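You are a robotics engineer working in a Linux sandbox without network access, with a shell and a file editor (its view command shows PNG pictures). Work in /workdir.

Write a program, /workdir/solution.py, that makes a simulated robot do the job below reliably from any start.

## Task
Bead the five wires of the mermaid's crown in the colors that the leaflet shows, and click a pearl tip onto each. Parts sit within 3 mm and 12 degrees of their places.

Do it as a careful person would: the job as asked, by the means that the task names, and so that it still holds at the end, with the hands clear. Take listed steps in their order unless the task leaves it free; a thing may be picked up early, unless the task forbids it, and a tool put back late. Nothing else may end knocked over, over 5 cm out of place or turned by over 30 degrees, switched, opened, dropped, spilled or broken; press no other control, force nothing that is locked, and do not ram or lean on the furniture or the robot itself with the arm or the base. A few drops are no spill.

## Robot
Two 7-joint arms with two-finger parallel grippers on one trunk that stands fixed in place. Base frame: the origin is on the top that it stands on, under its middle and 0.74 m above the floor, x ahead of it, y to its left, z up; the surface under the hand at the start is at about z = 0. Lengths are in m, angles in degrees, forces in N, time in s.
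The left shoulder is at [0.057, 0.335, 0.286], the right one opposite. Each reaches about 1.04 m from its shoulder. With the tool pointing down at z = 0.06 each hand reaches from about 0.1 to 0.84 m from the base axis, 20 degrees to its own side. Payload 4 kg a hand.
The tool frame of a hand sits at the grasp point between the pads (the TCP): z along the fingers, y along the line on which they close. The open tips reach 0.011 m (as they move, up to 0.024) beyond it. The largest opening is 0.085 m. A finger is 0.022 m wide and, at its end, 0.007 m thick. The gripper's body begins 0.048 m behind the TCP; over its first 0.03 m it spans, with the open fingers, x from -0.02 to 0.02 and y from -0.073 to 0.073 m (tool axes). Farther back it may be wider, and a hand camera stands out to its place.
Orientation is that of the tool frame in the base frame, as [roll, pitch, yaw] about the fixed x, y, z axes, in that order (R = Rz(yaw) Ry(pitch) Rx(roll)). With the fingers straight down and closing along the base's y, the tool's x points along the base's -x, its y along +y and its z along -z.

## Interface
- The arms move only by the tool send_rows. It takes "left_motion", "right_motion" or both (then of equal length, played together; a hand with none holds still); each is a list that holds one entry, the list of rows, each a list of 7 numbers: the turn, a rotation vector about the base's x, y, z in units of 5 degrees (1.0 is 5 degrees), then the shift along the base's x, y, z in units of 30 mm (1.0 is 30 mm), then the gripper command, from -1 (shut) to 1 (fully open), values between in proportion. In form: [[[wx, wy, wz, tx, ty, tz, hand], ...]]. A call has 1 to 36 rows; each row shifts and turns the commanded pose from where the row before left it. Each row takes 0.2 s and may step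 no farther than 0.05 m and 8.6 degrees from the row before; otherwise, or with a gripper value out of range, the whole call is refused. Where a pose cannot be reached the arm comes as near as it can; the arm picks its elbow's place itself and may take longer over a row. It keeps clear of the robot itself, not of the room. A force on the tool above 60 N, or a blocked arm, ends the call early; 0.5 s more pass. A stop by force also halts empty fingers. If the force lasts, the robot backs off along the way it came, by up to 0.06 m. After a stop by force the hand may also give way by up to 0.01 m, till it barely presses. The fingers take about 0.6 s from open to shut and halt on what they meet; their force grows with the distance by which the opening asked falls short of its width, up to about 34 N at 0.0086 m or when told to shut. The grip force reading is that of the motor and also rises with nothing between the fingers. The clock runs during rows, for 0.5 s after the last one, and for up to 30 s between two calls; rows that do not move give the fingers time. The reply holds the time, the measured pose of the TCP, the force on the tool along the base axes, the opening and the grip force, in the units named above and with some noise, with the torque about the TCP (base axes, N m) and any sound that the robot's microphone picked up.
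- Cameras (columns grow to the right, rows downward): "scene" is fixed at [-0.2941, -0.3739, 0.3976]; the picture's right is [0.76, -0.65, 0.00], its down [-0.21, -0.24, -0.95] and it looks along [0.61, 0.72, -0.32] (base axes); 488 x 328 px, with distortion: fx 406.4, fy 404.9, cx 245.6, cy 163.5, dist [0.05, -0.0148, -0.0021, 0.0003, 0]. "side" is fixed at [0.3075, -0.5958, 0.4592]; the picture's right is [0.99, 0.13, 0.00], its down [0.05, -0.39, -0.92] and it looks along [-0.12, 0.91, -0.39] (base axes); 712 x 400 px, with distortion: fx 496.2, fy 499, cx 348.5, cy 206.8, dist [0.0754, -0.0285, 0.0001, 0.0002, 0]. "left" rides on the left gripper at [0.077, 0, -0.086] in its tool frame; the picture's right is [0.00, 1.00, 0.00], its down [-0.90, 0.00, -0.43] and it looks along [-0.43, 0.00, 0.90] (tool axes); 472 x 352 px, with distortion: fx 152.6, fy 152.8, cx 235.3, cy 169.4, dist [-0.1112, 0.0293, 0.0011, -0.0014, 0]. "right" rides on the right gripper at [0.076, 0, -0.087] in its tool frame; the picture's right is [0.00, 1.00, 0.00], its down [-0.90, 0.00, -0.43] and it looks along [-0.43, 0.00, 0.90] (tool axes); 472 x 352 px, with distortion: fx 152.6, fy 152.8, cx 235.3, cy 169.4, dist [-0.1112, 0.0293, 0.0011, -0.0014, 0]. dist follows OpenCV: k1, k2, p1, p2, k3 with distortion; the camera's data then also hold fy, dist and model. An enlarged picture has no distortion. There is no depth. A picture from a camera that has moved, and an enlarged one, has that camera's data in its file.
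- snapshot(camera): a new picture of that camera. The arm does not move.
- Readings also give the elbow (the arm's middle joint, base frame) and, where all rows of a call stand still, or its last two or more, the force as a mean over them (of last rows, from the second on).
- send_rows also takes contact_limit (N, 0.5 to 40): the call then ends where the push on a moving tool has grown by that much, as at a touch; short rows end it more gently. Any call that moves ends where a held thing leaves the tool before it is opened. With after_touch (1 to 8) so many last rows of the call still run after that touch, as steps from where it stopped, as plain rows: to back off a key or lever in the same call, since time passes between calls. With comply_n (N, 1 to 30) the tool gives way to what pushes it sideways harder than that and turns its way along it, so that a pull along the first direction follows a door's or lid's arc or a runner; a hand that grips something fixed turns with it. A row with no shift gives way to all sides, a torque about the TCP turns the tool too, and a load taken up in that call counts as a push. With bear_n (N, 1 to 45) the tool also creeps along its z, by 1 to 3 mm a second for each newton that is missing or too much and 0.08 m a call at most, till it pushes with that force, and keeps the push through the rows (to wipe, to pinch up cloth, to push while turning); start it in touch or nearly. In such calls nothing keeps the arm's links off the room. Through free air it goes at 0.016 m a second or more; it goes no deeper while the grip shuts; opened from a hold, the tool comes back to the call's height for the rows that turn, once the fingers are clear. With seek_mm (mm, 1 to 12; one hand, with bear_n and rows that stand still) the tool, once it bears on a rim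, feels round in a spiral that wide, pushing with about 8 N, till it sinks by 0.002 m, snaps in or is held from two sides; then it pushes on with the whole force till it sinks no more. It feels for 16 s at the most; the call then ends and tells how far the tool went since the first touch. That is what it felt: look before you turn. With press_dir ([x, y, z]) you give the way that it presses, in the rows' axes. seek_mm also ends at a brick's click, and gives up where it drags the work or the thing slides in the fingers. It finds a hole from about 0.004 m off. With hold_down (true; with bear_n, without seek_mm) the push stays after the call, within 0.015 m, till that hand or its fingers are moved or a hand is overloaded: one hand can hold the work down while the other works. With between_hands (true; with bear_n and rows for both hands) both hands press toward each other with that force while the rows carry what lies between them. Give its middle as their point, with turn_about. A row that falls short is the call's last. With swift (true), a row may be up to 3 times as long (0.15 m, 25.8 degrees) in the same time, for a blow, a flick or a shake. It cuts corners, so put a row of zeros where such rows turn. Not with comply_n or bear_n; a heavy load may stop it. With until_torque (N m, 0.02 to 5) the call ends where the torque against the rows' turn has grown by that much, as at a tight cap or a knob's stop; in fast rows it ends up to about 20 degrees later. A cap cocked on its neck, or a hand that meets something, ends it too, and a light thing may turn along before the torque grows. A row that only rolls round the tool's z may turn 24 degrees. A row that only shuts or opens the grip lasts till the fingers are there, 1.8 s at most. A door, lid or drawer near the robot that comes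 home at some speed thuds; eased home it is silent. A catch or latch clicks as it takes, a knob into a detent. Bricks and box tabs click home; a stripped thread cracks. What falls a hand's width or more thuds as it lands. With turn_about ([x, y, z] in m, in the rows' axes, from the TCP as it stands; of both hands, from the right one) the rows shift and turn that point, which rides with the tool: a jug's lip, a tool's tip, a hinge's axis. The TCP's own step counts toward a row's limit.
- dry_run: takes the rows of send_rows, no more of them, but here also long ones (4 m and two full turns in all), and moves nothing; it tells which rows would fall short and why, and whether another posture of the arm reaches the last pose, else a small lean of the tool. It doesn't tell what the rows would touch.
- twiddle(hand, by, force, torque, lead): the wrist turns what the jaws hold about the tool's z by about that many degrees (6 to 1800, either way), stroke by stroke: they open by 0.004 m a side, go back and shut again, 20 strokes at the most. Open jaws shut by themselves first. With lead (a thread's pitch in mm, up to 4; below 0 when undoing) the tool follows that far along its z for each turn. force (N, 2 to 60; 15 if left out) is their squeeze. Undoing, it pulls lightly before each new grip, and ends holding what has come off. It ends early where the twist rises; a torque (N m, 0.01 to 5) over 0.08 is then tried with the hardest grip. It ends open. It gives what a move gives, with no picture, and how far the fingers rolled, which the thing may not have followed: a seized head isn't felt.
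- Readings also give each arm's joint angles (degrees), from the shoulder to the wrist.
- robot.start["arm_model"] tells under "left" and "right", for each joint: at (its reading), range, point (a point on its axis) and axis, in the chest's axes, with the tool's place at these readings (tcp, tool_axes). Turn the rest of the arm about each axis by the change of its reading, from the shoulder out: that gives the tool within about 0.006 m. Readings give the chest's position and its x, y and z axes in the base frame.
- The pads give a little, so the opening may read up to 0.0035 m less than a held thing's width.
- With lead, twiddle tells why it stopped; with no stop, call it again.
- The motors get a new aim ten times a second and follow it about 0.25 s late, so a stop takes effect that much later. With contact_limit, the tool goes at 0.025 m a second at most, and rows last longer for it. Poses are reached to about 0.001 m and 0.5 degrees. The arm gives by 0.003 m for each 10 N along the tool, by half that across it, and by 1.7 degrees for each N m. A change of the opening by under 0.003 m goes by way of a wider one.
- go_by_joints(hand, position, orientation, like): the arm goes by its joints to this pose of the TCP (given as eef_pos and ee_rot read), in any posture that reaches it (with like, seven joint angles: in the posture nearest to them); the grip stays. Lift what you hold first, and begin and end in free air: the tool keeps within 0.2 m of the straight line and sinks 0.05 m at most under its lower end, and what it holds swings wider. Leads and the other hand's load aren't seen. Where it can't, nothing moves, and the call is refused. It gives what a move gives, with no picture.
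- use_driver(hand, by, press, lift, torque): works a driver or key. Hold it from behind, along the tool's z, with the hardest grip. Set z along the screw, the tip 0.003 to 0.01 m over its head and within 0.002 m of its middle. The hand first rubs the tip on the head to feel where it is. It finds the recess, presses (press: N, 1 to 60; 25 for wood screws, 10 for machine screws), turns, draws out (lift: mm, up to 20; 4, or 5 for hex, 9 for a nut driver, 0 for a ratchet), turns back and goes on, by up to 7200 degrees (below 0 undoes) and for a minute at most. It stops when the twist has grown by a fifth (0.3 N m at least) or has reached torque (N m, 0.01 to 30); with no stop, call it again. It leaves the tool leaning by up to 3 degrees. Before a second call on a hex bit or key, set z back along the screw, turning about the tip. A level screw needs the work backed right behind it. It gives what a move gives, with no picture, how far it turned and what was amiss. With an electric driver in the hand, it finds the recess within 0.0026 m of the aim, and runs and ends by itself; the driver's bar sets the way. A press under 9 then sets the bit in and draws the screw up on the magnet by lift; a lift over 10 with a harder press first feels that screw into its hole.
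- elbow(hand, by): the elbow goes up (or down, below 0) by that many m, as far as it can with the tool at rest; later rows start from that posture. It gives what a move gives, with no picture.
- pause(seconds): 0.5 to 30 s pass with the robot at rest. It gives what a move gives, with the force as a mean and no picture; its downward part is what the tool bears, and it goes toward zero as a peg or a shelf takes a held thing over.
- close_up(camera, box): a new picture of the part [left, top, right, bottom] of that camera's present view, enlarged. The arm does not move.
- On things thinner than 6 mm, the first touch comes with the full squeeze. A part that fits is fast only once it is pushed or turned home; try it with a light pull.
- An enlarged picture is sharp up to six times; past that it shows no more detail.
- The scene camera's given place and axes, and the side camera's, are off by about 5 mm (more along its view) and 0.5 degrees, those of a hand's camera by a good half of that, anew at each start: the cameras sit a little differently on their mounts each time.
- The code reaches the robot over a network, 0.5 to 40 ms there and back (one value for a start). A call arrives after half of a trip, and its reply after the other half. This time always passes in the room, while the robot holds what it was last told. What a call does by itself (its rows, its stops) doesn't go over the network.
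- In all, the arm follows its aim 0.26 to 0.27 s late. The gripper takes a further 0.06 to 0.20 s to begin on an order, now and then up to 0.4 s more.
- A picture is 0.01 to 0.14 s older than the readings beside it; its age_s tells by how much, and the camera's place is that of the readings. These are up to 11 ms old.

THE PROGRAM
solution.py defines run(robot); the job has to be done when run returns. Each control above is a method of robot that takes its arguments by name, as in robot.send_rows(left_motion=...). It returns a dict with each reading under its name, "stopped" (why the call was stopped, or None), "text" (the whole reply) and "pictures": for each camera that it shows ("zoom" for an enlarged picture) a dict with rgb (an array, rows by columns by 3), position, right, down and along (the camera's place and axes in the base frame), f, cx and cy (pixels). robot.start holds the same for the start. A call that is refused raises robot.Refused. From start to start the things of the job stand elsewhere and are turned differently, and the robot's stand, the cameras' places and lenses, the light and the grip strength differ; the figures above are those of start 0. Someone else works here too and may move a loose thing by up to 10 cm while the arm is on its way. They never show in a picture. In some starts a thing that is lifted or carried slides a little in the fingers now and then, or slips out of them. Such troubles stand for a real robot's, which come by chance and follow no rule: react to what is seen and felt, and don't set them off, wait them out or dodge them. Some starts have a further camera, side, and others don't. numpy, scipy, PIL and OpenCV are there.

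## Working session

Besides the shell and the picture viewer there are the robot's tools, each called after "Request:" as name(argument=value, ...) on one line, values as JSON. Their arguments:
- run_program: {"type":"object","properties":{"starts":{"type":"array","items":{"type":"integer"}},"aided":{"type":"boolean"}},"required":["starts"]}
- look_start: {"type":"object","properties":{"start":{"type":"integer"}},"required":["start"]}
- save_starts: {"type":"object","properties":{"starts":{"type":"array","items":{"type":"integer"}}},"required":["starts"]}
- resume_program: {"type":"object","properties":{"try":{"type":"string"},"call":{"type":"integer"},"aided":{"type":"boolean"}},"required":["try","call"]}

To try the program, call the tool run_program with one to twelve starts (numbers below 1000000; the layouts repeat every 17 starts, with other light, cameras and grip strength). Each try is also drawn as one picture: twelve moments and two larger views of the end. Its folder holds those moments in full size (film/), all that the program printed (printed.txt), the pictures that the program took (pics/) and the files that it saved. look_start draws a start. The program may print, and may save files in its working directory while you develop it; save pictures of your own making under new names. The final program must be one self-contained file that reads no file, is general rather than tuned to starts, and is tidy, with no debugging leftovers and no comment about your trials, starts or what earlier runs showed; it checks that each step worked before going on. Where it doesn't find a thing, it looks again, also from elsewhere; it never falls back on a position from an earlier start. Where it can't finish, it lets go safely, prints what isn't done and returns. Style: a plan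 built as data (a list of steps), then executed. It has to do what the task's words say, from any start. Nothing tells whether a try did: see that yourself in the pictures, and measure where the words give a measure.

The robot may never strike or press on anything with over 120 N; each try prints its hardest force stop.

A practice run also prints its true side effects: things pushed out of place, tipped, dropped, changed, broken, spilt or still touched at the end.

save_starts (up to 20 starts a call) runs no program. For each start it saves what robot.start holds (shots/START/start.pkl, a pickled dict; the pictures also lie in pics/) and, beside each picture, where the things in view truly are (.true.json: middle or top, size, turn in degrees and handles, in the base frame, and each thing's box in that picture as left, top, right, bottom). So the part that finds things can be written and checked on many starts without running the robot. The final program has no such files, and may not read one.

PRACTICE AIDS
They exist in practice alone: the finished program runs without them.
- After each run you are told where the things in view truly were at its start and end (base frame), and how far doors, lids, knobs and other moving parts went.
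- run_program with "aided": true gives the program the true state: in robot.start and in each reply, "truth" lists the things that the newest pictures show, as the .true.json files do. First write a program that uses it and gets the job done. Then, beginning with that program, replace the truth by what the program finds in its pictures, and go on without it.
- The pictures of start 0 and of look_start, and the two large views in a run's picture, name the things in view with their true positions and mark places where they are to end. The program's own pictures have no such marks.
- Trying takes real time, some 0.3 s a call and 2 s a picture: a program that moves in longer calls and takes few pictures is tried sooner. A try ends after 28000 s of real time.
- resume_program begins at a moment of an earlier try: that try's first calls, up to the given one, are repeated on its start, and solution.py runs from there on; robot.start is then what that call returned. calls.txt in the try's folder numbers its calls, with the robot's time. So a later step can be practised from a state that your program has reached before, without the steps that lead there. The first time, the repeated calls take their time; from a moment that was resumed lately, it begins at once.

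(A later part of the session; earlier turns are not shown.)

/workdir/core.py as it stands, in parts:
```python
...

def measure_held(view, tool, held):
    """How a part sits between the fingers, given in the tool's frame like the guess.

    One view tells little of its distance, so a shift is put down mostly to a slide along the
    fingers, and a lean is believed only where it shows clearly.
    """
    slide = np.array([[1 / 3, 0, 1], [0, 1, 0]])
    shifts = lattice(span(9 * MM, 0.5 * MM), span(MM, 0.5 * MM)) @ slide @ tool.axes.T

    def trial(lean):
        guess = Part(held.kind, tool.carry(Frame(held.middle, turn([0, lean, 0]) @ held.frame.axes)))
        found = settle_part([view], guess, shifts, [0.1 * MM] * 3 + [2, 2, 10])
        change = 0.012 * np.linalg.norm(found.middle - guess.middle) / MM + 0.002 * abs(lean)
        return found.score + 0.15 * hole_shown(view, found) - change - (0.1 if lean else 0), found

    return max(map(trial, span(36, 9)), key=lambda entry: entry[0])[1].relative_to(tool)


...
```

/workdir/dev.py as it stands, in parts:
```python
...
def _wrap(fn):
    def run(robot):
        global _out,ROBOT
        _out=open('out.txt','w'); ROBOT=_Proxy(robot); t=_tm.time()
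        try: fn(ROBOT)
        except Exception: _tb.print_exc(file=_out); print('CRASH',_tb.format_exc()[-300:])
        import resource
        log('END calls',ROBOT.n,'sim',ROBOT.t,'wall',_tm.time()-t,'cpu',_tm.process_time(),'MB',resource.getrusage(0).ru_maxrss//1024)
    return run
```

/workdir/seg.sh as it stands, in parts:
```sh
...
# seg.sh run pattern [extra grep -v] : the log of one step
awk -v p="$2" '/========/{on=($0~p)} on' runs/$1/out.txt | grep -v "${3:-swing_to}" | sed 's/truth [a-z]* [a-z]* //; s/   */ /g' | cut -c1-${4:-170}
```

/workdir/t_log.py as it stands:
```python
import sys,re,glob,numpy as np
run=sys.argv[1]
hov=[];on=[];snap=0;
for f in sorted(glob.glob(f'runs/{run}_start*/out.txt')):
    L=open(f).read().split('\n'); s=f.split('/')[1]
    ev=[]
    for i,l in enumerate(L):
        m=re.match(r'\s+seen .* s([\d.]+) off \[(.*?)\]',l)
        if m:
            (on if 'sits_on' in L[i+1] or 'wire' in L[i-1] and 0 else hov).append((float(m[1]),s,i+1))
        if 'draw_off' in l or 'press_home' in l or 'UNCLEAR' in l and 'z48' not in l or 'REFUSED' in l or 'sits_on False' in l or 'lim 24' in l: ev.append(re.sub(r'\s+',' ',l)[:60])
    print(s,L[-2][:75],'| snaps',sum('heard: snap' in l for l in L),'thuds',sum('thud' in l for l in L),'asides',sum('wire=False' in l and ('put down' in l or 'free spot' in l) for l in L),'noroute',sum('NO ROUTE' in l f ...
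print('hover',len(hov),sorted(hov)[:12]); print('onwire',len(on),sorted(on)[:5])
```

Request:
run_program(starts=[128,138,139,140,142,143,144,145,147,148,149,160], aided=true)

```text
start 128: the program ran to its end; ended at 729 s after 492 calls; force stops 0; side effects: none; picture: runs/023_start128/film.png
truly, at the start (base frame, m): purple bead middle [0.373, -0.05, 0.012], turned 178.0 degrees; teal bead middle [0.163, 0.23, 0.008], turned -161.0 degrees; yellow bead middle [0.222, 0.275, 0.005], turned 28.0 degrees; purple bead middle [0.138, -0.073, 0.007], turned -29.0 degrees; yellow bead middle [0.221, 0.49, 0.005], turned 95.0 degrees; teal bead middle [0.152, 0.173, 0.008], turned 42.0 degrees; yellow bead middle [0.272, -0.048, 0.008], turned -61.0 degrees; pink bead middle [0.419, -0.029, 0.007], turned -102.0 degrees; teal bead middle [0.262, 0.126, 0.008], turned -176.0 degrees; yellow bead middle [0.204, 0.016, 0.008], turned 11.0 degrees; purple bead middle [0.55, 0.494, 0.007], turned 90.0 degrees; pearl tip middle [0.269, 0.554, 0.009], turned 172.0 degrees; pearl tip middle [0.146, 0.496, 0.009], turned 147.0 degrees; pearl tip middle [0.113, 0.402, 0.009], turned 145.0 degrees; pearl tip middle [0.112, 0.113, 0.009], turned -128.0 degrees; pearl tip middle [0.509, 0.456, 0.009], turned 151.0 degrees
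truly, at the end (base frame, m): purple bead middle [0.304, 0.17, 0.047], turned -115.0 degrees; teal bead middle [0.278, 0.227, 0.058], turned -121.0 degrees; yellow bead middle [0.296, 0.256, 0.061], turned 54.0 degrees; purple bead middle [0.328, 0.266, 0.047], turned -78.0 degrees; yellow bead middle [0.278, 0.228, 0.071], turned 49.0 degrees; teal bead middle [0.281, 0.195, 0.048], turned 38.0 degrees; yellow bead middle [0.281, 0.195, 0.061], turned -59.0 degrees; pink bead middle [0.278, 0.228, 0.082], turned 116.0 degrees; teal bead middle [0.296, 0.256, 0.048], turned 180.0 degrees; yellow bead middle [0.278, 0.228, 0.045], turned 73.0 degrees; purple bead middle [0.28, 0.195, 0.073], turned 13.0 degrees; purple bead middle [0.296, 0.256, 0.073], turned -63.0 degrees; pearl tip middle [0.304, 0.17, 0.063], turned 97.0 degrees; pearl tip middle [0.296, 0.255, 0.089], turned 102.0 degrees; pearl tip middle [0.327, 0.266, 0.063], turned 130.0 degrees; pearl tip middle [0.281, 0.194, 0.089], turned -112.0 degrees
The crown is finished.

start 138: the program ran to its end; ended at 740 s after 519 calls; force stops 0; side effects: none; picture: runs/023_start138/film.png
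truly, at the start (base frame, m): purple bead middle [0.125, -0.11, 0.007], turned 52.0 degrees; teal bead middle [0.509, 0.505, 0.008], turned -95.0 degrees; yellow bead middle [0.461, -0.103, 0.005], turned 30.0 degrees; purple bead middle [0.345, -0.052, 0.012], turned 95.0 degrees; yellow bead middle [0.173, 0.397, 0.005], turned -42.0 degrees; teal bead middle [0.152, 0.177, 0.008], turned -73.0 degrees; yellow bead middle [0.088, 0.035, 0.005], turned 72.0 degrees; pink bead middle [0.371, -0.021, 0.011], turned -29.0 degrees; teal bead middle [0.14, 0.027, 0.008], turned 122.0 degrees; yellow bead middle [0.17, 0.122, 0.005], turned -117.0 degrees; purple bead middle [0.204, 0.424, 0.007], turned 117.0 degrees; purple bead middle [0.267, 0.576, 0.007], turned -148.0 degrees; pearl tip middle [0.17, 0.491, 0.009], turned -68.0 degrees; pearl tip middle [0.145, 0.364, 0.009], turned 32.0 degrees; pearl tip middle [0.445, 0.449, 0.014], turned -71.0 degrees; pearl tip middle [0.145, -0.055, 0.009], turned -90.0 degrees
truly, at the end (base frame, m): purple bead middle [0.324, 0.268, 0.047], turned 114.0 degrees; teal bead middle [0.277, 0.226, 0.058], turned -78.0 degrees; yellow bead middle [0.277, 0.225, 0.071], turned 30.0 degrees; purple bead middle [0.306, 0.171, 0.047], turned 157.0 degrees; yellow bead middle [0.282, 0.193, 0.061], turned -88.0 degrees; teal bead middle [0.282, 0.193, 0.048], turned -58.0 degrees; yellow bead middle [0.293, 0.255, 0.061], turned 28.0 degrees; pink bead middle [0.277, 0.225, 0.082], turned -28.0 degrees; teal bead middle [0.293, 0.255, 0.048], turned -178.0 degrees; yellow bead middle [0.277, 0.226, 0.045], turned -117.0 degrees; purple bead middle [0.294, 0.255, 0.073], turned 102.0 degrees; purple bead middle [0.282, 0.193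, 0.073], turned -133.0 degrees; pearl tip middle [0.307, 0.17, 0.063], turned -158.0 degrees; pearl tip middle [0.324, 0.268, 0.063], turned 47.0 degrees; pearl tip middle [0.293, 0.255, 0.089], turned -71.0 degrees; pearl tip middle [0.277, 0.226, 0.096], turned -91.0 degrees
The crown is finished.

start 139: the program ran to its end; ended at 734 s after 506 calls; force stops 0; side effects: none; picture: runs/023_start139/film.png
truly, at the start (base frame, m): purple bead middle [0.123, 0.029, 0.007], turned -140.0 degrees; teal bead middle [0.237, 0.302, 0.008], turned -67.0 degrees; yellow bead middle [0.216, 0.221, 0.005], turned -156.0 degrees; purple bead middle [0.49, -0.12, 0.007], turned 135.0 degrees; yellow bead middle [0.296, 0.403, 0.007], turned -136.0 degrees; teal bead middle [0.187, 0.127, 0.008], turned 87.0 degrees; yellow bead middle [0.186, 0.048, 0.005], turned -95.0 degrees; pink bead middle [0.429, -0.13, 0.006], turned -37.0 degrees; teal bead middle [0.27, 0.358, 0.008], turned -23.0 degrees; yellow bead middle [0.306, 0.239, 0.005], turned -37.0 degrees; purple bead middle [0.436, 0.354, 0.012], turned 89.0 degrees; purple bead middle [0.481, 0.522, 0.007], turned -125.0 degrees; pearl tip middle [0.417, 0.444, 0.014], turned 128.0 degrees; pearl tip middle [0.326, 0.314, 0.014], turned 81.0 degrees; pearl tip middle [0.554, 0.432, 0.009], turned 36.0 degrees; pearl tip middle [0.143, -0.002, 0.009], turned -131.0 degrees
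truly, at the end (base frame, m): purple bead middle [0.357, 0.231, 0.047], turned -96.0 degrees; teal bead middle [0.319, 0.155, 0.048], turned -67.0 degrees; yellow bead middle [0.328, 0.217, 0.061], turned -156.0 degrees; purple bead middle [0.343, 0.134, 0.047], turned 166.0 degrees; yellow bead middle [0.313, 0.188, 0.071], turned 162.0 degrees; teal bead middle [0.328, 0.217, 0.048], turned 71.0 degrees; yellow bead middle [0.313, 0.188, 0.045], turned -94.0 degrees; pink bead middle [0.313, 0.188, 0.082], turned -4.0 degrees; teal bead middle [0.313, 0.188, 0.058], turned -22.0 degrees; yellow bead middle [0.318, 0.156, 0.061], turned -83.0 degrees; purple bead middle [0.328, 0.217, 0.073], turned 92.0 degrees; purple bead middle [0.318, 0.156, 0.073], turned 158.0 degrees; pearl tip middle [0.357, 0.232, 0.063], turned 100.0 degrees; pearl tip middle [0.327, 0.218, 0.089], turned 87.0 degrees; pearl tip middle [0.343, 0.134, 0.063], turned 6.0 degrees; pearl tip middle [0.312, 0.188, 0.097], turned -108.0 degrees
The crown is finished.

start 140: the program ran to its end; ended at 703 s after 494 calls; force stops 0; side effects: none; picture: runs/023_start140/film.png
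truly, at the start (base frame, m): purple bead middle [0.2, -0.155, 0.007], turned -53.0 degrees; teal bead middle [0.458, 0.249, 0.008], turned -137.0 degrees; yellow bead middle [0.369, -0.38, 0.005], turned -69.0 degrees; purple bead middle [0.035, -0.199, 0.007], turned 28.0 degrees; yellow bead middle [0.136, 0.072, 0.005], turned -65.0 degrees; teal bead middle [0.253, 0.013, 0.008], turned 95.0 degrees; yellow bead middle [0.182, -0.071, 0.005], turned 40.0 degrees; pink bead middle [0.178, -0.006, 0.006], turned 28.0 degrees; teal bead middle [0.151, -0.109, 0.008], turned 154.0 degrees; yellow bead middle [0.097, -0.114, 0.005], turned 129.0 degrees; purple bead middle [0.45, 0.175, 0.012], turned 134.0 degrees; purple bead middle [0.242, 0.21, 0.007], turned -146.0 degrees; pearl tip middle [0.49, 0.223, 0.009], turned -94.0 degrees; pearl tip middle [0.211, 0.263, 0.009], turned 46.0 degrees; pearl tip middle [0.335, 0.229, 0.009], turned 28.0 degrees; pearl tip middle [0.137, -0.156, 0.009], turned 90.0 degrees
truly, at the end (base frame, m): purple bead middle [0.327, -0.015, 0.047], turned 8.0 degrees; yellow bead middle [0.295, -0.026, 0.061], turned -68.0 degrees; yellow bead middle [0.28, -0.087, 0.061], turned 32.0 degrees; teal bead middle [0.296, -0.026, 0.048], turned 134.0 degrees; purple bead middle [0.28, -0.087, 0.073], turned -160.0 degrees; purple bead middle [0.304, -0.111, 0.047], turned -167.0 degrees; pearl tip middle [0.304, -0.112, 0.063], turned -140.0 degrees; pearl tip middle [0.277, -0.054, 0.097], turned 47.0 degrees; pearl tip middle [0.281, -0.088, 0.088], turned 44.0 degrees; pearl tip middle [0.295, -0.026, 0.089], turned 87.0 degrees; pearl tip middle [0.326, -0.015, 0.063], turned -88.0 degrees
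The crown is finished.

start 142: the program ran to its end; ended at 743 s after 508 calls; force stops 0; side effects: none; picture: runs/023_start142/film.png
truly, at the start (base frame, m): purple bead middle [0.158, -0.057, 0.007], turned -90.0 degrees; teal bead middle [0.414, 0.397, 0.013], turned -117.0 degrees; yellow bead middle [0.23, 0.202, 0.005], turned 52.0 degrees; purple bead middle [0.14, 0.105, 0.007], turned -104.0 degrees; yellow bead middle [0.107, 0.499, 0.005], turned 68.0 degrees; teal bead middle [0.469, 0.415, 0.013], turned 125.0 degrees; yellow bead middle [0.191, 0.162, 0.005], turned -16.0 degrees; pink bead middle [0.161, 0.317, 0.006], turned -3.0 degrees; teal bead middle [0.385, -0.107, 0.008], turned -85.0 degrees; yellow bead middle [0.114, -0.032, 0.005], turned -141.0 degrees; purple bead middle [0.212, 0.318, 0.007], turned 92.0 degrees; purple bead middle [0.244, 0.289, 0.007], turned 53.0 degrees; pearl tip middle [0.1, 0.201, 0.009], turned 95.0 degrees; pearl tip middle [0.207, 0.511, 0.009], turned 153.0 degrees; pearl tip middle [0.424, 0.554, 0.009], turned 78.0 degrees; pearl tip middle [0.381, -0.06, 0.014], turned -77.0 degrees
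truly, at the end (base frame, m): purple bead middle [0.326, 0.267, 0.047], turned -109.0 degrees; teal bead middle [0.281, 0.194, 0.048], turned 170.0 degrees; yellow bead middle [0.295, 0.256, 0.061], turned 64.0 degrees; purple bead middle [0.294, 0.256, 0.073], turned -91.0 degrees; yellow bead middle [0.281, 0.194, 0.061], turned -80.0 degrees; teal bead middle [0.277, 0.228, 0.058], turned 139.0 degrees; yellow bead middle [0.278, 0.227, 0.071], turned -18.0 degrees; pink bead middle [0.277, 0.227, 0.082], turned 9.0 degrees; teal bead middle [0.295, 0.256, 0.048], turned -87.0 degrees; yellow bead middle [0.278, 0.228, 0.045], turned -112.0 degrees; purple bead middle [0.282, 0.194, 0.073], turned 112.0 degrees; purple bead middle [0.305, 0.17, 0.047], turned 64.0 degrees; pearl tip middle [0.294, 0.256, 0.089], turned 155.0 degrees; pearl tip middle [0.304, 0.171, 0.063], turned 64.0 degrees; pearl tip middle [0.281, 0.194, 0.089], turned -27.0 degrees; pearl tip middle [0.325, 0.267, 0.063], turned -65.0 degrees
Mishap in 'mount a pearl tip on wire 5': the fingers did not close on the pearl tip.
The crown is finished.

start 143: the program ran to its end; ended at 998 s after 624 calls; force stops 0; side effects: none; picture: runs/023_start143/film.png
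truly, at the start (base frame, m): purple bead middle [0.253, -0.358, 0.007], turned 146.0 degrees; teal bead middle [0.215, 0.053, 0.008], turned 149.0 degrees; yellow bead middle [0.188, 0.005, 0.005], turned 48.0 degrees; purple bead middle [0.148, -0.015, 0.007], turned 84.0 degrees; yellow bead middle [0.524, 0.214, 0.005], turned 128.0 degrees; teal bead middle [0.305, 0.035, 0.008], turned 162.0 degrees; yellow bead middle [0.178, -0.048, 0.005], turned -20.0 degrees; pink bead middle [0.137, -0.348, 0.006], turned 155.0 degrees; teal bead middle [0.13, -0.06, 0.008], turned -4.0 degrees; yellow bead middle [0.319, -0.299, 0.01], turned -164.0 degrees; purple bead middle [0.129, 0.16, 0.007], turned 179.0 degrees; purple bead middle [0.123, -0.14, 0.007], turned 95.0 degrees; pearl tip middle [0.102, 0.044, 0.009], turned 126.0 degrees; pearl tip middle [0.242, 0.017, 0.009], turned -29.0 degrees; pearl tip middle [0.362, 0.034, 0.007], turned 173.0 degrees; pearl tip middle [0.443, -0.326, 0.009], turned 143.0 degrees
truly, at the end (base frame, m): purple bead middle [0.282, -0.089, 0.073], turned 138.0 degrees; teal bead middle [0.295, -0.028, 0.048], turned 146.0 degrees; yellow bead middle [0.278, -0.056, 0.045], turned 4.0 degrees; purple bead middle [0.305, -0.112, 0.047], turned 80.0 degrees; yellow bead middle [0.282, -0.089, 0.061], turned 92.0 degrees; teal bead middle [0.278, -0.056, 0.058], turned 155.0 degrees; yellow bead middle [0.295, -0.027, 0.061], turned -8.0 degrees; pink bead middle [0.278, -0.057, 0.082], turned 106.0 degrees; teal bead middle [0.281, -0.089, 0.048], turned -7.0 degrees; yellow bead middle [0.278, -0.056, 0.071], turned -140.0 degrees; purple bead middle [0.294, -0.028, 0.073], turned 180.0 degrees; purple bead middle [0.326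, -0.016, 0.047], turned 153.0 degrees; pearl tip middle [0.294, -0.027, 0.089], turned 127.0 degrees; pearl tip middle [0.282, -0.089, 0.089], turned -31.0 degrees; pearl tip middle [0.305, -0.112, 0.063], turned 132.0 degrees; pearl tip middle [0.277, -0.056, 0.097], turned 142.0 degrees
Mishap in 'mount a teal bead on wire 4': the teal bead has been moved.
Mishap in 'mount a teal bead on wire 3': the teal bead has slipped from the fingertips.
The crown is finished.

start 144: the program ran to its end; ended at 750 s after 527 calls; force stops 0; side effects: none; picture: runs/023_start144/film.png
truly, at the start (base frame, m): purple bead middle [0.099, -0.071, 0.007], turned -25.0 degrees; teal bead middle [0.19, 0.353, 0.008], turned -170.0 degrees; yellow bead middle [0.133, 0.254, 0.005], turned -38.0 degrees; purple bead middle [0.269, 0.123, 0.007], turned 55.0 degrees; yellow bead middle [0.182, 0.294, 0.005], turned 42.0 degrees; teal bead middle [0.145, 0.51, 0.008], turned -21.0 degrees; yellow bead middle [0.435, -0.063, 0.005], turned 130.0 degrees; pink bead middle [0.212, 0.037, 0.011], turned 138.0 degrees; teal bead middle [0.135, 0.149, 0.008], turned 35.0 degrees; yellow bead middle [0.218, 0.267, 0.005], turned -84.0 degrees; purple bead middle [0.429, 0.456, 0.012], turned 30.0 degrees; purple bead middle [0.526, 0.47, 0.007], turned 45.0 degrees; pearl tip middle [0.218, 0.322, 0.009], turned -150.0 degrees; pearl tip middle [0.145, 0.446, 0.009], turned 167.0 degrees; pearl tip middle [0.199, 0.166, 0.009], turned -65.0 degrees; pearl tip middle [0.052, 0.158, 0.009], turned -147.0 degrees
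truly, at the end (base frame, m): purple bead middle [0.326, 0.268, 0.047], turned 44.0 degrees; teal bead middle [0.294, 0.257, 0.048], turned -102.0 degrees; yellow bead middle [0.279, 0.197, 0.061], turned -48.0 degrees; purple bead middle [0.301, 0.172, 0.047], turned 64.0 degrees; yellow bead middle [0.277, 0.23, 0.045], turned 50.0 degrees; yellow bead middle [0.295, 0.257, 0.061], turned 122.0 degrees; pink bead middle [0.277, 0.23, 0.082], turned 149.0 degrees; teal bead middle [0.279, 0.197, 0.048], turned 25.0 degrees; yellow bead middle [0.277, 0.23, 0.071], turned -76.0 degrees; purple bead middle [0.279, 0.197, 0.073], turned -55.0 degrees; purple bead middle [0.295, 0.257, 0.073], turned 19.0 degrees; pearl tip middle [0.295, 0.257, 0.089], turned -153.0 degrees; pearl tip middle [0.327, 0.268, 0.063], turned 131.0 degrees; pearl tip middle [0.302, 0.172, 0.063], turned -20.0 degrees; pearl tip middle [0.279, 0.196, 0.089], turned 153.0 degrees; pearl tip middle [0.277, 0.23, 0.097], turned 11.0 degrees
The crown is finished.

start 145: the program ran to its end; ended at 915 s after 611 calls; force stops 0; side effects: none; picture: runs/023_start145/film.png
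truly, at the start (base frame, m): purple bead middle [0.373, -0.05, 0.012], turned 178.0 degrees; teal bead middle [0.163, 0.23, 0.008], turned -161.0 degrees; yellow bead middle [0.222, 0.275, 0.005], turned 28.0 degrees; purple bead middle [0.138, -0.073, 0.007], turned -29.0 degrees; yellow bead middle [0.221, 0.49, 0.005], turned 95.0 degrees; teal bead middle [0.152, 0.173, 0.008], turned 42.0 degrees; yellow bead middle [0.272, -0.048, 0.008], turned -61.0 degrees; pink bead middle [0.419, -0.029, 0.007], turned -102.0 degrees; teal bead middle [0.262, 0.126, 0.008], turned -176.0 degrees; yellow bead middle [0.204, 0.016, 0.008], turned 11.0 degrees; purple bead middle [0.55, 0.494, 0.007], turned 90.0 degrees; purple bead middle [0.378, 0.303, 0.007], turned -63.0 degrees; pearl tip middle [0.269, 0.554, 0.009], turned 172.0 degrees; pearl tip middle [0.146, 0.496, 0.009], turned 147.0 degrees; pearl tip middle [0.113, 0.402, 0.009], turned 145.0 degrees; pearl tip middle [0.112, 0.113, 0.009], turned -128.0 degrees
truly, at the end (base frame, m): purple bead middle [0.306, 0.17, 0.047], turned -121.0 degrees; teal bead middle [0.282, 0.193, 0.048], turned -106.0 degrees; yellow bead middle [0.278, 0.225, 0.071], turned 9.0 degrees; purple bead middle [0.325, 0.267, 0.047], turned -62.0 degrees; yellow bead middle [0.278, 0.226, 0.045], turned 76.0 degrees; teal bead middle [0.279, 0.226, 0.058], turned 108.0 degrees; yellow bead middle [0.282, 0.193, 0.061], turned -57.0 degrees; pink bead middle [0.278, 0.226, 0.082], turned 134.0 degrees; teal bead middle [0.295, 0.254, 0.048], turned 166.0 degrees; yellow bead middle [0.295, 0.254, 0.061], turned 31.0 degrees; purple bead middle [0.282, 0.193, 0.073], turned 13.0 degrees; purple bead middle [0.295, 0.255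, 0.073], turned -71.0 degrees; pearl tip middle [0.282, 0.193, 0.089], turned 52.0 degrees; pearl tip middle [0.278, 0.226, 0.096], turned 102.0 degrees; pearl tip middle [0.306, 0.17, 0.063], turned 25.0 degrees; pearl tip middle [0.325, 0.267, 0.063], turned -149.0 degrees
Mishap in 'mount a yellow bead on wire 3': the yellow bead has slipped from the fingertips.
Mishap in 'mount a yellow bead on wire 3': the yellow bead is not where it was.
Mishap in 'mount a purple bead on wire 5': the purple bead has slipped from the fingertips.
Mishap in 'mount a teal bead on wire 3': the teal bead has slipped from the fingertips.
The crown is finished.

start 147: the program ran to its end; ended at 688 s after 478 calls; force stops 0; side effects: none; picture: runs/023_start147/film.png
truly, at the start (base frame, m): purple bead middle [0.288, 0.05, 0.012], turned 135.0 degrees; teal bead middle [0.426, 0.564, 0.008], turned 149.0 degrees; yellow bead middle [0.07, 0.076, 0.005], turned 46.0 degrees; purple bead middle [0.179, -0.069, 0.007], turned -94.0 degrees; yellow bead middle [0.301, 0.573, 0.005], turned -76.0 degrees; teal bead middle [0.29, 0.378, 0.013], turned -61.0 degrees; yellow bead middle [0.127, 0.156, 0.005], turned -13.0 degrees; pink bead middle [0.219, 0.165, 0.006], turned 117.0 degrees; teal bead middle [0.48, -0.085, 0.008], turned -75.0 degrees; yellow bead middle [0.215, 0.264, 0.005], turned -77.0 degrees; purple bead middle [0.201, 0.468, 0.007], turned -89.0 degrees; purple bead middle [0.242, 0.293, 0.007], turned -120.0 degrees; pearl tip middle [0.192, 0.295, 0.009], turned 43.0 degrees; pearl tip middle [0.388, 0.423, 0.014], turned -108.0 degrees; pearl tip middle [0.44, 0.403, 0.014], turned -43.0 degrees; pearl tip middle [0.361, 0.038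, 0.014], turned -32.0 degrees
truly, at the end (base frame, m): purple bead middle [0.304, 0.17, 0.047], turned -174.0 degrees; teal bead middle [0.274, 0.225, 0.058], turned -178.0 degrees; yellow bead middle [0.274, 0.225, 0.045], turned 49.0 degrees; purple bead middle [0.322, 0.267, 0.047], turned -111.0 degrees; yellow bead middle [0.274, 0.225, 0.071], turned -88.0 degrees; teal bead middle [0.279, 0.193, 0.048], turned -60.0 degrees; pink bead middle [0.275, 0.225, 0.082], turned 121.0 degrees; yellow bead middle [0.279, 0.192, 0.061], turned -77.0 degrees; purple bead middle [0.279, 0.192, 0.073], turned -104.0 degrees; pearl tip middle [0.28, 0.193, 0.089], turned 101.0 degrees; pearl tip middle [0.291, 0.255, 0.089], turned -110.0 degrees; pearl tip middle [0.275, 0.226, 0.096], turned -59.0 degrees; pearl tip middle [0.322, 0.267, 0.063], turned -31.0 degrees; pearl tip middle [0.304, 0.17, 0.063], turned 66.0 degrees
The crown is finished.

start 148: the program ran to its end; ended at 765 s after 526 calls; force stops 0; side effects: none; picture: runs/023_start148/film.png
truly, at the start (base frame, m): purple bead middle [0.381, -0.053, 0.012], turned 48.0 degrees; teal bead middle [0.431, 0.43, 0.013], turned 3.0 degrees; yellow bead middle [0.128, 0.118, 0.005], turned -109.0 degrees; purple bead middle [0.419, -0.079, 0.007], turned 45.0 degrees; yellow bead middle [0.28, 0.279, 0.005], turned -10.0 degrees; teal bead middle [0.276, 0.368, 0.013], turned 67.0 degrees; yellow bead middle [0.223, 0.039, 0.01], turned 18.0 degrees; pink bead middle [0.198, 0.174, 0.006], turned -79.0 degrees; teal bead middle [0.158, 0.228, 0.008], turned 33.0 degrees; yellow bead middle [0.411, -0.041, 0.007], turned 48.0 degrees; purple bead middle [0.257, 0.544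, 0.007], turned 2.0 degrees; purple bead middle [0.212, 0.263, 0.007], turned -1.0 degrees; pearl tip middle [0.295, 0.459, 0.014], turned 71.0 degrees; pearl tip middle [0.431, 0.362, 0.014], turned -99.0 degrees; pearl tip middle [0.459, 0.555, 0.009], turned 65.0 degrees; pearl tip middle [0.196, 0.305, 0.009], turned 134.0 degrees
truly, at the end (base frame, m): purple bead middle [0.324, 0.267, 0.047], turned 51.0 degrees; teal bead middle [0.278, 0.226, 0.058], turned 14.0 degrees; yellow bead middle [0.278, 0.226, 0.045], turned -111.0 degrees; purple bead middle [0.305, 0.169, 0.047], turned 87.0 degrees; yellow bead middle [0.278, 0.225, 0.071], turned -56.0 degrees; teal bead middle [0.281, 0.193, 0.048], turned 80.0 degrees; yellow bead middle [0.293, 0.255, 0.061], turned 18.0 degrees; pink bead middle [0.277, 0.225, 0.082], turned -79.0 degrees; teal bead middle [0.293, 0.254, 0.048], turned 121.0 degrees; yellow bead middle [0.282, 0.193, 0.061], turned 111.0 degrees; purple bead middle [0.282, 0.193, 0.073], turned -90.0 degrees; purple bead middle [0.294, 0.255, 0.073], turned -2.0 degrees; pearl tip middle [0.324, 0.267, 0.063], turned 39.0 degrees; pearl tip middle [0.294, 0.254, 0.089], turned -129.0 degrees; pearl tip middle [0.306, 0.17, 0.063], turned 6.0 degrees; pearl tip middle [0.277, 0.225, 0.097], turned 147.0 degrees
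Mishap in 'mount a teal bead on wire 2': the teal bead has been moved.
The crown is finished.

start 149: the program ran to its end; ended at 782 s after 529 calls; force stops 0; side effects: none; picture: runs/023_start149/film.png
truly, at the start (base frame, m): purple bead middle [0.167, -0.375, 0.007], turned 73.0 degrees; teal bead middle [0.315, 0.256, 0.008], turned 44.0 degrees; yellow bead middle [0.174, -0.296, 0.005], turned 150.0 degrees; purple bead middle [0.358, -0.296, 0.007], turned -89.0 degrees; yellow bead middle [0.514, 0.211, 0.005], turned -132.0 degrees; teal bead middle [0.204, 0.031, 0.008], turned -2.0 degrees; yellow bead middle [0.176, 0.061, 0.005], turned -81.0 degrees; pink bead middle [0.239, 0.057, 0.006], turned 100.0 degrees; teal bead middle [0.304, -0.273, 0.013], turned 169.0 degrees; yellow bead middle [0.316, -0.35, 0.005], turned -42.0 degrees; purple bead middle [0.176, -0.001, 0.007], turned -176.0 degrees; purple bead middle [0.194, 0.271, 0.007], turned -26.0 degrees; pearl tip middle [0.546, 0.197, 0.009], turned 127.0 degrees; pearl tip middle [0.141, -0.016, 0.009], turned -145.0 degrees; pearl tip middle [0.332, 0.082, 0.014], turned 95.0 degrees; pearl tip middle [0.462, -0.358, 0.009], turned 134.0 degrees
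truly, at the end (base frame, m): purple bead middle [0.318, -0.016, 0.047], turned 110.0 degrees; yellow bead middle [0.289, -0.033, 0.061], turned -149.0 degrees; purple bead middle [0.285, -0.095, 0.073], turned -87.0 degrees; yellow bead middle [0.284, -0.095, 0.061], turned -173.0 degrees; teal bead middle [0.29, -0.032, 0.048], turned -13.0 degrees; yellow bead middle [0.276, -0.063, 0.045], turned -77.0 degrees; pink bead middle [0.276, -0.063, 0.082], turned 105.0 degrees; teal bead middle [0.277, -0.063, 0.058], turned 171.0 degrees; yellow bead middle [0.276, -0.063, 0.071], turned -37.0 degrees; purple bead middle [0.289, -0.033, 0.073], turned -145.0 degrees; purple bead middle [0.311, -0.115, 0.047], turned -52.0 degrees; pearl tip middle [0.276, -0.063, 0.097], turned -172.0 degrees; pearl tip middle [0.318, -0.017, 0.063], turned 140.0 degrees; pearl tip middle [0.311, -0.115, 0.063], turned 44.0 degrees; pearl tip middle [0.289, -0.033, 0.089], turned -2.0 degrees
The crown is finished.

start 160: the program ran to its end; ended at 943 s after 596 calls; force stops 0; side effects: none; picture: runs/023_start160/film.png
truly, at the start (base frame, m): purple bead middle [0.253, -0.358, 0.007], turned 146.0 degrees; teal bead middle [0.215, 0.053, 0.008], turned 149.0 degrees; yellow bead middle [0.188, 0.005, 0.005], turned 48.0 degrees; purple bead middle [0.148, -0.015, 0.007], turned 84.0 degrees; yellow bead middle [0.524, 0.214, 0.005], turned 128.0 degrees; teal bead middle [0.305, 0.035, 0.008], turned 162.0 degrees; yellow bead middle [0.178, -0.048, 0.005], turned -20.0 degrees; pink bead middle [0.137, -0.348, 0.006], turned 155.0 degrees; teal bead middle [0.13, -0.06, 0.008], turned -4.0 degrees; yellow bead middle [0.319, -0.299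, 0.01], turned -164.0 degrees; purple bead middle [0.129, 0.16, 0.007], turned 179.0 degrees; purple bead middle [0.122, -0.14, 0.007], turned 95.0 degrees; pearl tip middle [0.102, 0.044, 0.009], turned 126.0 degrees; pearl tip middle [0.242, 0.017, 0.009], turned -30.0 degrees; pearl tip middle [0.362, 0.034, 0.007], turned 173.0 degrees; pearl tip middle [0.443, -0.326, 0.009], turned 143.0 degrees
truly, at the end (base frame, m): purple bead middle [0.291, -0.033, 0.073], turned 147.0 degrees; teal bead middle [0.291, -0.033, 0.048], turned 151.0 degrees; yellow bead middle [0.276, -0.062, 0.045], turned 31.0 degrees; purple bead middle [0.284, -0.096, 0.073], turned 80.0 degrees; yellow bead middle [0.276, -0.063, 0.071], turned 35.0 degrees; teal bead middle [0.276, -0.062, 0.058], turned 31.0 degrees; yellow bead middle [0.291, -0.033, 0.061], turned -22.0 degrees; pink bead middle [0.276, -0.063, 0.082], turned 103.0 degrees; teal bead middle [0.284, -0.096, 0.048], turned -3.0 degrees; yellow bead middle [0.284, -0.096, 0.061], turned -103.0 degrees; purple bead middle [0.308, -0.117, 0.047], turned 121.0 degrees; purple bead middle [0.32, -0.018, 0.047], turned 155.0 degrees; pearl tip middle [0.29, -0.033, 0.089], turned 126.0 degrees; pearl tip middle [0.276, -0.063, 0.096], turned -44.0 degrees; pearl tip middle [0.309, -0.117, 0.063], turned -141.0 degrees; pearl tip middle [0.283, -0.095, 0.089], turned 173.0 degrees
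The crown is finished.
```

```bash
cd /workdir; python t_log.py 023 | cut -c1-260 | sed 's/END calls//; s/ wall.*MB [0-9]*//'; n=$(grep -n 'did not close' runs/023_start142/out.txt | head -1 | cut -d: -f1); sed -n "$((n-8)),$((n+12))p" runs/023_start142/out.txt | grep -v 'travel\|swing' | sed 's/truth [a-z]* [a-z]* //; s/   */ /g' | cut -c1-150; wc -l /tmp/p4.txt; grep -o '^[0-9]* \|[a-z][a-z][^ ]*![^]]*]T*[0-9]*' /tmp/p4.txt | tr '\n' ' '
```

```text
023_start128  492 sim 729.3 | snaps 5 thuds 0 asides 0 noroute 0 crown ['0.80', '0.83'] []
023_start138  519 sim 739.9 | snaps 5 thuds 0 asides 0 noroute 0 crown ['0.80', '0.88'] []
023_start139  506 sim 734.0 | snaps 5 thuds 0 asides 1 noroute 0 crown ['0.78', '0.85'] []
023_start140  494 sim 703.1 | snaps 5 thuds 0 asides 0 noroute 0 crown ['0.81', '0.83'] ['[485 688s] draw_off True']
023_start142  508 sim 743.4 | snaps 5 thuds 0 asides 0 noroute 0 crown ['0.79', '0.84'] []
023_start143  624 sim 997.7 | snaps 5 thuds 0 asides 3 noroute 11 crown ['0.82', '0.84'] []
023_start144  527 sim 750.4 | snaps 5 thuds 0 asides 1 noroute 0 crown ['0.83', '0.81'] ['[114 151s] draw_off True', '[167 231s] draw_off True']
023_start145  611 sim 914.7 | snaps 5 thuds 0 asides 3 noroute 0 crown ['0.83', '0.84'] []
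023_start147  478 sim 688.2 | snaps 5 thuds 0 asides 0 noroute 0 crown ['0.79', '0.81'] []
023_start148  526 sim 765.4 | snaps 5 thuds 0 asides 0 noroute 0 crown ['0.83', '0.80'] []
023_start149  529 sim 782.1 | snaps 5 thuds 0 asides 0 noroute 5 crown ['0.82', '0.86'] ['[420 624s] draw_off True', '[431 637s] draw_off True']
023_start160  596 sim 942.6 | snaps 5 thuds 0 asides 3 noroute 3 crown ['0.81', '0.85'] ['[392 573s] draw_off True']
hover 216 [(0.03, '023_start143', 112), (0.03, '023_start148', 67), (0.51, '023_start148', 181), (0.54, '023_start140', 70), (0.54, '023_start145', 217), (0.55, '023_start149', 114), (0.56, '023_start144', 123), (0.57, '023_start128', 67), (0.57, '023_start149
onwire 144 [(0.49, '023_start149', 233), (0.53, '023_start128', 137), (0.54, '023_start144', 134), (0.56, '023_start147', 78), (0.56, '023_start148', 134)]
[471 688s] measure_part 2 views pearl tip at [207.1 511.3 9.5] ax [0. 0. 1.] s0.78 tilt 0 moved [-0.5 -1. 1.5] err [0.1 0.3 0.5]
[473 691s] take_first the pearl tip: cost 0.87 (0.207 0.511 0.028 y45 p-8) w24 wire=False
 seen pearl tip at [206.8 511.2 9.4] ax [-0. -0.01 1. ] s0.78 off [-0.3 -0.1 -0.1] err [-0.2 0.2 0.4]
[475 694s] feel_towards lim 4 touch False off [-0. 0.1 0.3] F[-0.4, 0.5, 0.2] 
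[476 696s] set_width 0.0 -> 0.1
[477 697s] set_width 23.8 -> 24.1
[478 699s] !! close_on Mishap('the fingers did not close on the pearl tip')
[478 699s] recover 
[483 704s] survey ['gr', 'gr', 'gr', 'pe', 'pe']
[483 704s] mount ======== pearl tip wire 4
[491 716s] measure_part 2 views pearl tip at [249. 550. 9.7] ax [0. 0. 1.] s0.84 tilt 0 moved [-1.1 -0.5 1.7] err [ 0. -0. 0.7]
[493 719s] take_first the pearl tip: cost 0.63 (0.249 0.550 0.027 y60 p0) w24 wire=False
 seen pearl tip at [248.9 549.5 9.2] ax [-0. -0. 1.] s0.81 off [-0.1 -0.4 -0.5] err [-0.1 -0.5 0.2]
[495 722s] feel_towards lim 4 touch False off [-0.1 0.2 -0. ] F[0.8, 0.1, -0.1] 
14 /tmp/p4.txt
0  4  1  5  3  7  2  13  6  14  8  4  9  5  
```

```bash
cd /workdir && for f in runs/023_start*/out.txt; do grep -n 'draw_off' $f | cut -d: -f1 | while read n; do sed -n "$((n-7)),$((n+9))p" $f | grep 'take_first\|measure_held\|feel_tow\|track_crown ok' | sed 's/truth [a-z]* [a-z]* //; s/   */ /g; s/^\[[0-9]* [0-9]*s\]//; s/take_first put down the//; s/measure_held//; s/track_crown ok z40//; s/change \[[^]]*\]//' | cut -c1-110; echo; done; done | head -60
```

```text
  pearl tip: cost 0.49 (0.304 -0.112 0.080 y315 p1) w21 wire=True
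  pearl tip at [-0.6 0. 16.6] ax [ 0.01 0. -1. ] s0.62  err [-0.2 0.2 0.2]
  [326.9 -66.2] az 166.0 shown 0.53 rel 0.72 moved [-0.2 -0.2] -1.2
 feel_towards lim 14 touch True off [ 1.2 -0.7 15.3] F[-1.3, -0.7, 0.0] 
  [327.1 -66. ] az 166.3 shown 0.33 rel 0.78 moved [0.2 0.3] 0.3
 track_crown ok z48 [328.5 -68.6] az 169.1 shown 0.31 rel 0.45 moved [ 1.6 -2.4] 3.0
  pearl tip at [-0.7 0.1 16.1] ax [ 0.11 -0.01 -0.99] s0.56  err [-0.2 -0.1 -0.2]
  [327.1 -66.1] az 166.3 shown 0.48 rel 0.76 moved [0.2 0.1] 0.3
 feel_towards lim 14 touch True off [0. 0.2 7.6] F[-2.5, -1.9, 1.3] SNAP

  purple bead: cost 0.80 (0.321 0.266 0.067 y345 p1) w21 wire=True
  purple bead at [ 0.1 -0.4 20.3] ax [-0.01 -0.01 -1. ] s0.77  err [-0.7 0.4 -1. ]
  [326.9 215.7] az 171.1 shown 0.44 rel 0.87 moved [0.7 0.3] 0.1
 feel_towards lim 6 touch True off [ 2.5 -0. 21.5] F[0.0, 0.3, 0.8] 
  [327. 215.7] az 171.1 shown 0.32 rel 0.86 moved [0. 0.] 0.0
 track_crown ok z48 [329.4 214.4] az 168.7 shown 0.28 rel 0.45 moved [ 2.4 -1.2] -2.4
  purple bead at [ 0.1 -0.4 20.3] ax [-0.02 -0.02 -1. ] s0.79  err [-0.4 0.1 -0.8]
  [327. 215.7] az 171.1 shown 0.41 rel 0.90 moved [0. 0.] 0.0
 feel_towards lim 6 touch False off [-0.2 0. 0. ] F[1.0, 0.3, 0.6] 

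  yellow bead: cost 0.29 (0.278 0.225 0.066 y45 p-9) w25 wire=True
  yellow bead at [ 0.6 -0.1 21.4] ax [-0.16 -0.01 -0.99] s0.66  err [-0.4 -0.1 0.3]
  [326.7 214.8] az 170.8 shown 0.79 rel 0.78 moved [0. 0.1] 0.1
 feel_towards lim 6 touch True off [ 2. 1.7 56.2] F[-0.3, -0.2, -0.2] 
  [326.6 214.8] az 170.9 shown 0.72 rel 0.80 moved [-0.2 0.1] 0.1
 track_crown ok z48 [328.4 216. ] az 169.6 shown 0.68 rel 0.51 moved [1.7 1.2] -1.2
  yellow bead at [ 0.6 -0.1 21.4] ax [-0.16 -0. -0.99] s0.71  err [ 0.1 -0.3 0.1]
  [327. 215.] az 170.7 shown 0.78 rel 0.74 moved [0.3 0.2] -0.1
 feel_towards lim 6 touch False off [ 0.1 -0.2 0.1] F[-0.1, -0.1, 0.8] 

  pearl tip: cost 0.32 (0.320 -0.017 0.081 y0 p-0) w21 wire=True
  pearl tip at [ 0.4 -0.2 17.9] ax [ 0.01 -0.09 -1. ] s0.49  err [-0.5 0.3 0.6]
  [328.1 -68. ] az 172.5 shown 0.31 rel 0.60 moved [0.5 0.3] -1.8
 feel_towards lim 14 touch True off [ 1.5 -1. 15.3] F[-0.2, 0.2, 0.5] 
  [327.4 -67.5] az 172.8 shown 0.19 rel 0.64 moved [-0.7 0.5] 0.3
  pearl tip at [ 0.3 -0.2 17.9] ax [ 0.15 -0.09 -0.98] s0.51  err [-0.1 0.8 0.2]
  [328. -67.8] az 173.5 shown 0.34 rel 0.63 moved [-0.1 0.2] 1.0
  pearl tip: cost 0.26 (0.318 -0.017 0.081 y0 p9) w21 wire=True
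  pearl tip at [ 0.4 -0.2 18. ] ax [ 0.13 -0.11 -0.99] s0.49  err [-0.4 0.7 -0.5]
  [328. -67.7] az 171.7 shown 0.35 rel 0.69 moved [0.1 0.1] -1.8
 feel_towards lim 14 touch True off [ 0.3 0.5 15.1] F[0.2, 0.8, 0.6] 
  [327.3 -67.7] az 172.3 shown 0.16 rel 0.54 moved [-0.7 0.1] 0.6

  pearl tip: cost 0.26 (0.318 -0.017 0.081 y0 p9) w21 wire=True
  pearl tip at [ 0.4 -0.2 18. ] ax [ 0.13 -0.11 -0.99] s0.49  err [-0.4 0.7 -0.5]
  [328. -67.7] az 171.7 shown 0.35 rel 0.69 moved [0.1 0.1] -1.8
 feel_towards lim 14 touch True off [ 0.3 0.5 15.1] F[0.2, 0.8, 0.6] 
  [327.3 -67.7] az 172.3 shown 0.16 rel 0.54 moved [-0.7 0.1] 0.6
  pearl tip at [ 0.2 -0.7 17.4] ax [ 0.14 -0.1 -0.98] s0.50  err [-0.5 1.1 0.2]
  [328. -68.] az 171.8 shown 0.32 rel 0.69 moved [-0. -0.3] 0.0
 feel_towards lim 14 touch True off [-1.5 0.2 8. ] F[-1.3, 1.2, 0.2] SNAP

  purple bead: cost 0.17 (0.281 -0.092 0.091 y300 p-1) w22 wire=True
  purple bead at [-0.7 0.2 17.6] ax [-0. 0.02 -1. ] s0.71  err [-0.4 0.1 0.3]
  [325. -68.2] az 172.0 shown 0.61 rel 0.68 moved [-0.2 -1.1] 1.7
 feel_towards lim 6 touch True off [ 0.2 -1. 21.1] F[-0.1, 0.0, 0.1] 
  [325.2 -68.7] az 173.1 shown 0.54 rel 0.66 moved [ 0.2 -0.5] 1.0
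  purple bead at [-0.7 0.3 17.6] ax [-0.01 0.03 -1. ] s0.72  err [-0.5 0.3 0.2]
  [325.5 -69.1] az 173.1 shown 0.62 rel 0.67 moved [ 0.5 -0.9] 1.1
 feel_towards lim 6 touch False off [-0.4 0. 0. ] F[0.3, -0.6, 0.7] 
```

```bash
cd /workdir && grep -c . /tmp/p4.txt; grep '!' /tmp/p4.txt | head; pgrep -af t_plan4; ls src; wc -l src/*.py
```

```text
14
a_head.py
b_vision.py
c_crown.py
d_things.py
e_arm.py
f_room.py
g_plan.py
h_job.py
i_run.py
  123 src/a_head.py
  167 src/b_vision.py
   98 src/c_crown.py
  301 src/d_things.py
  299 src/e_arm.py
  220 src/f_room.py
  240 src/g_plan.py
  437 src/h_job.py
   60 src/i_run.py
 1945 total
```

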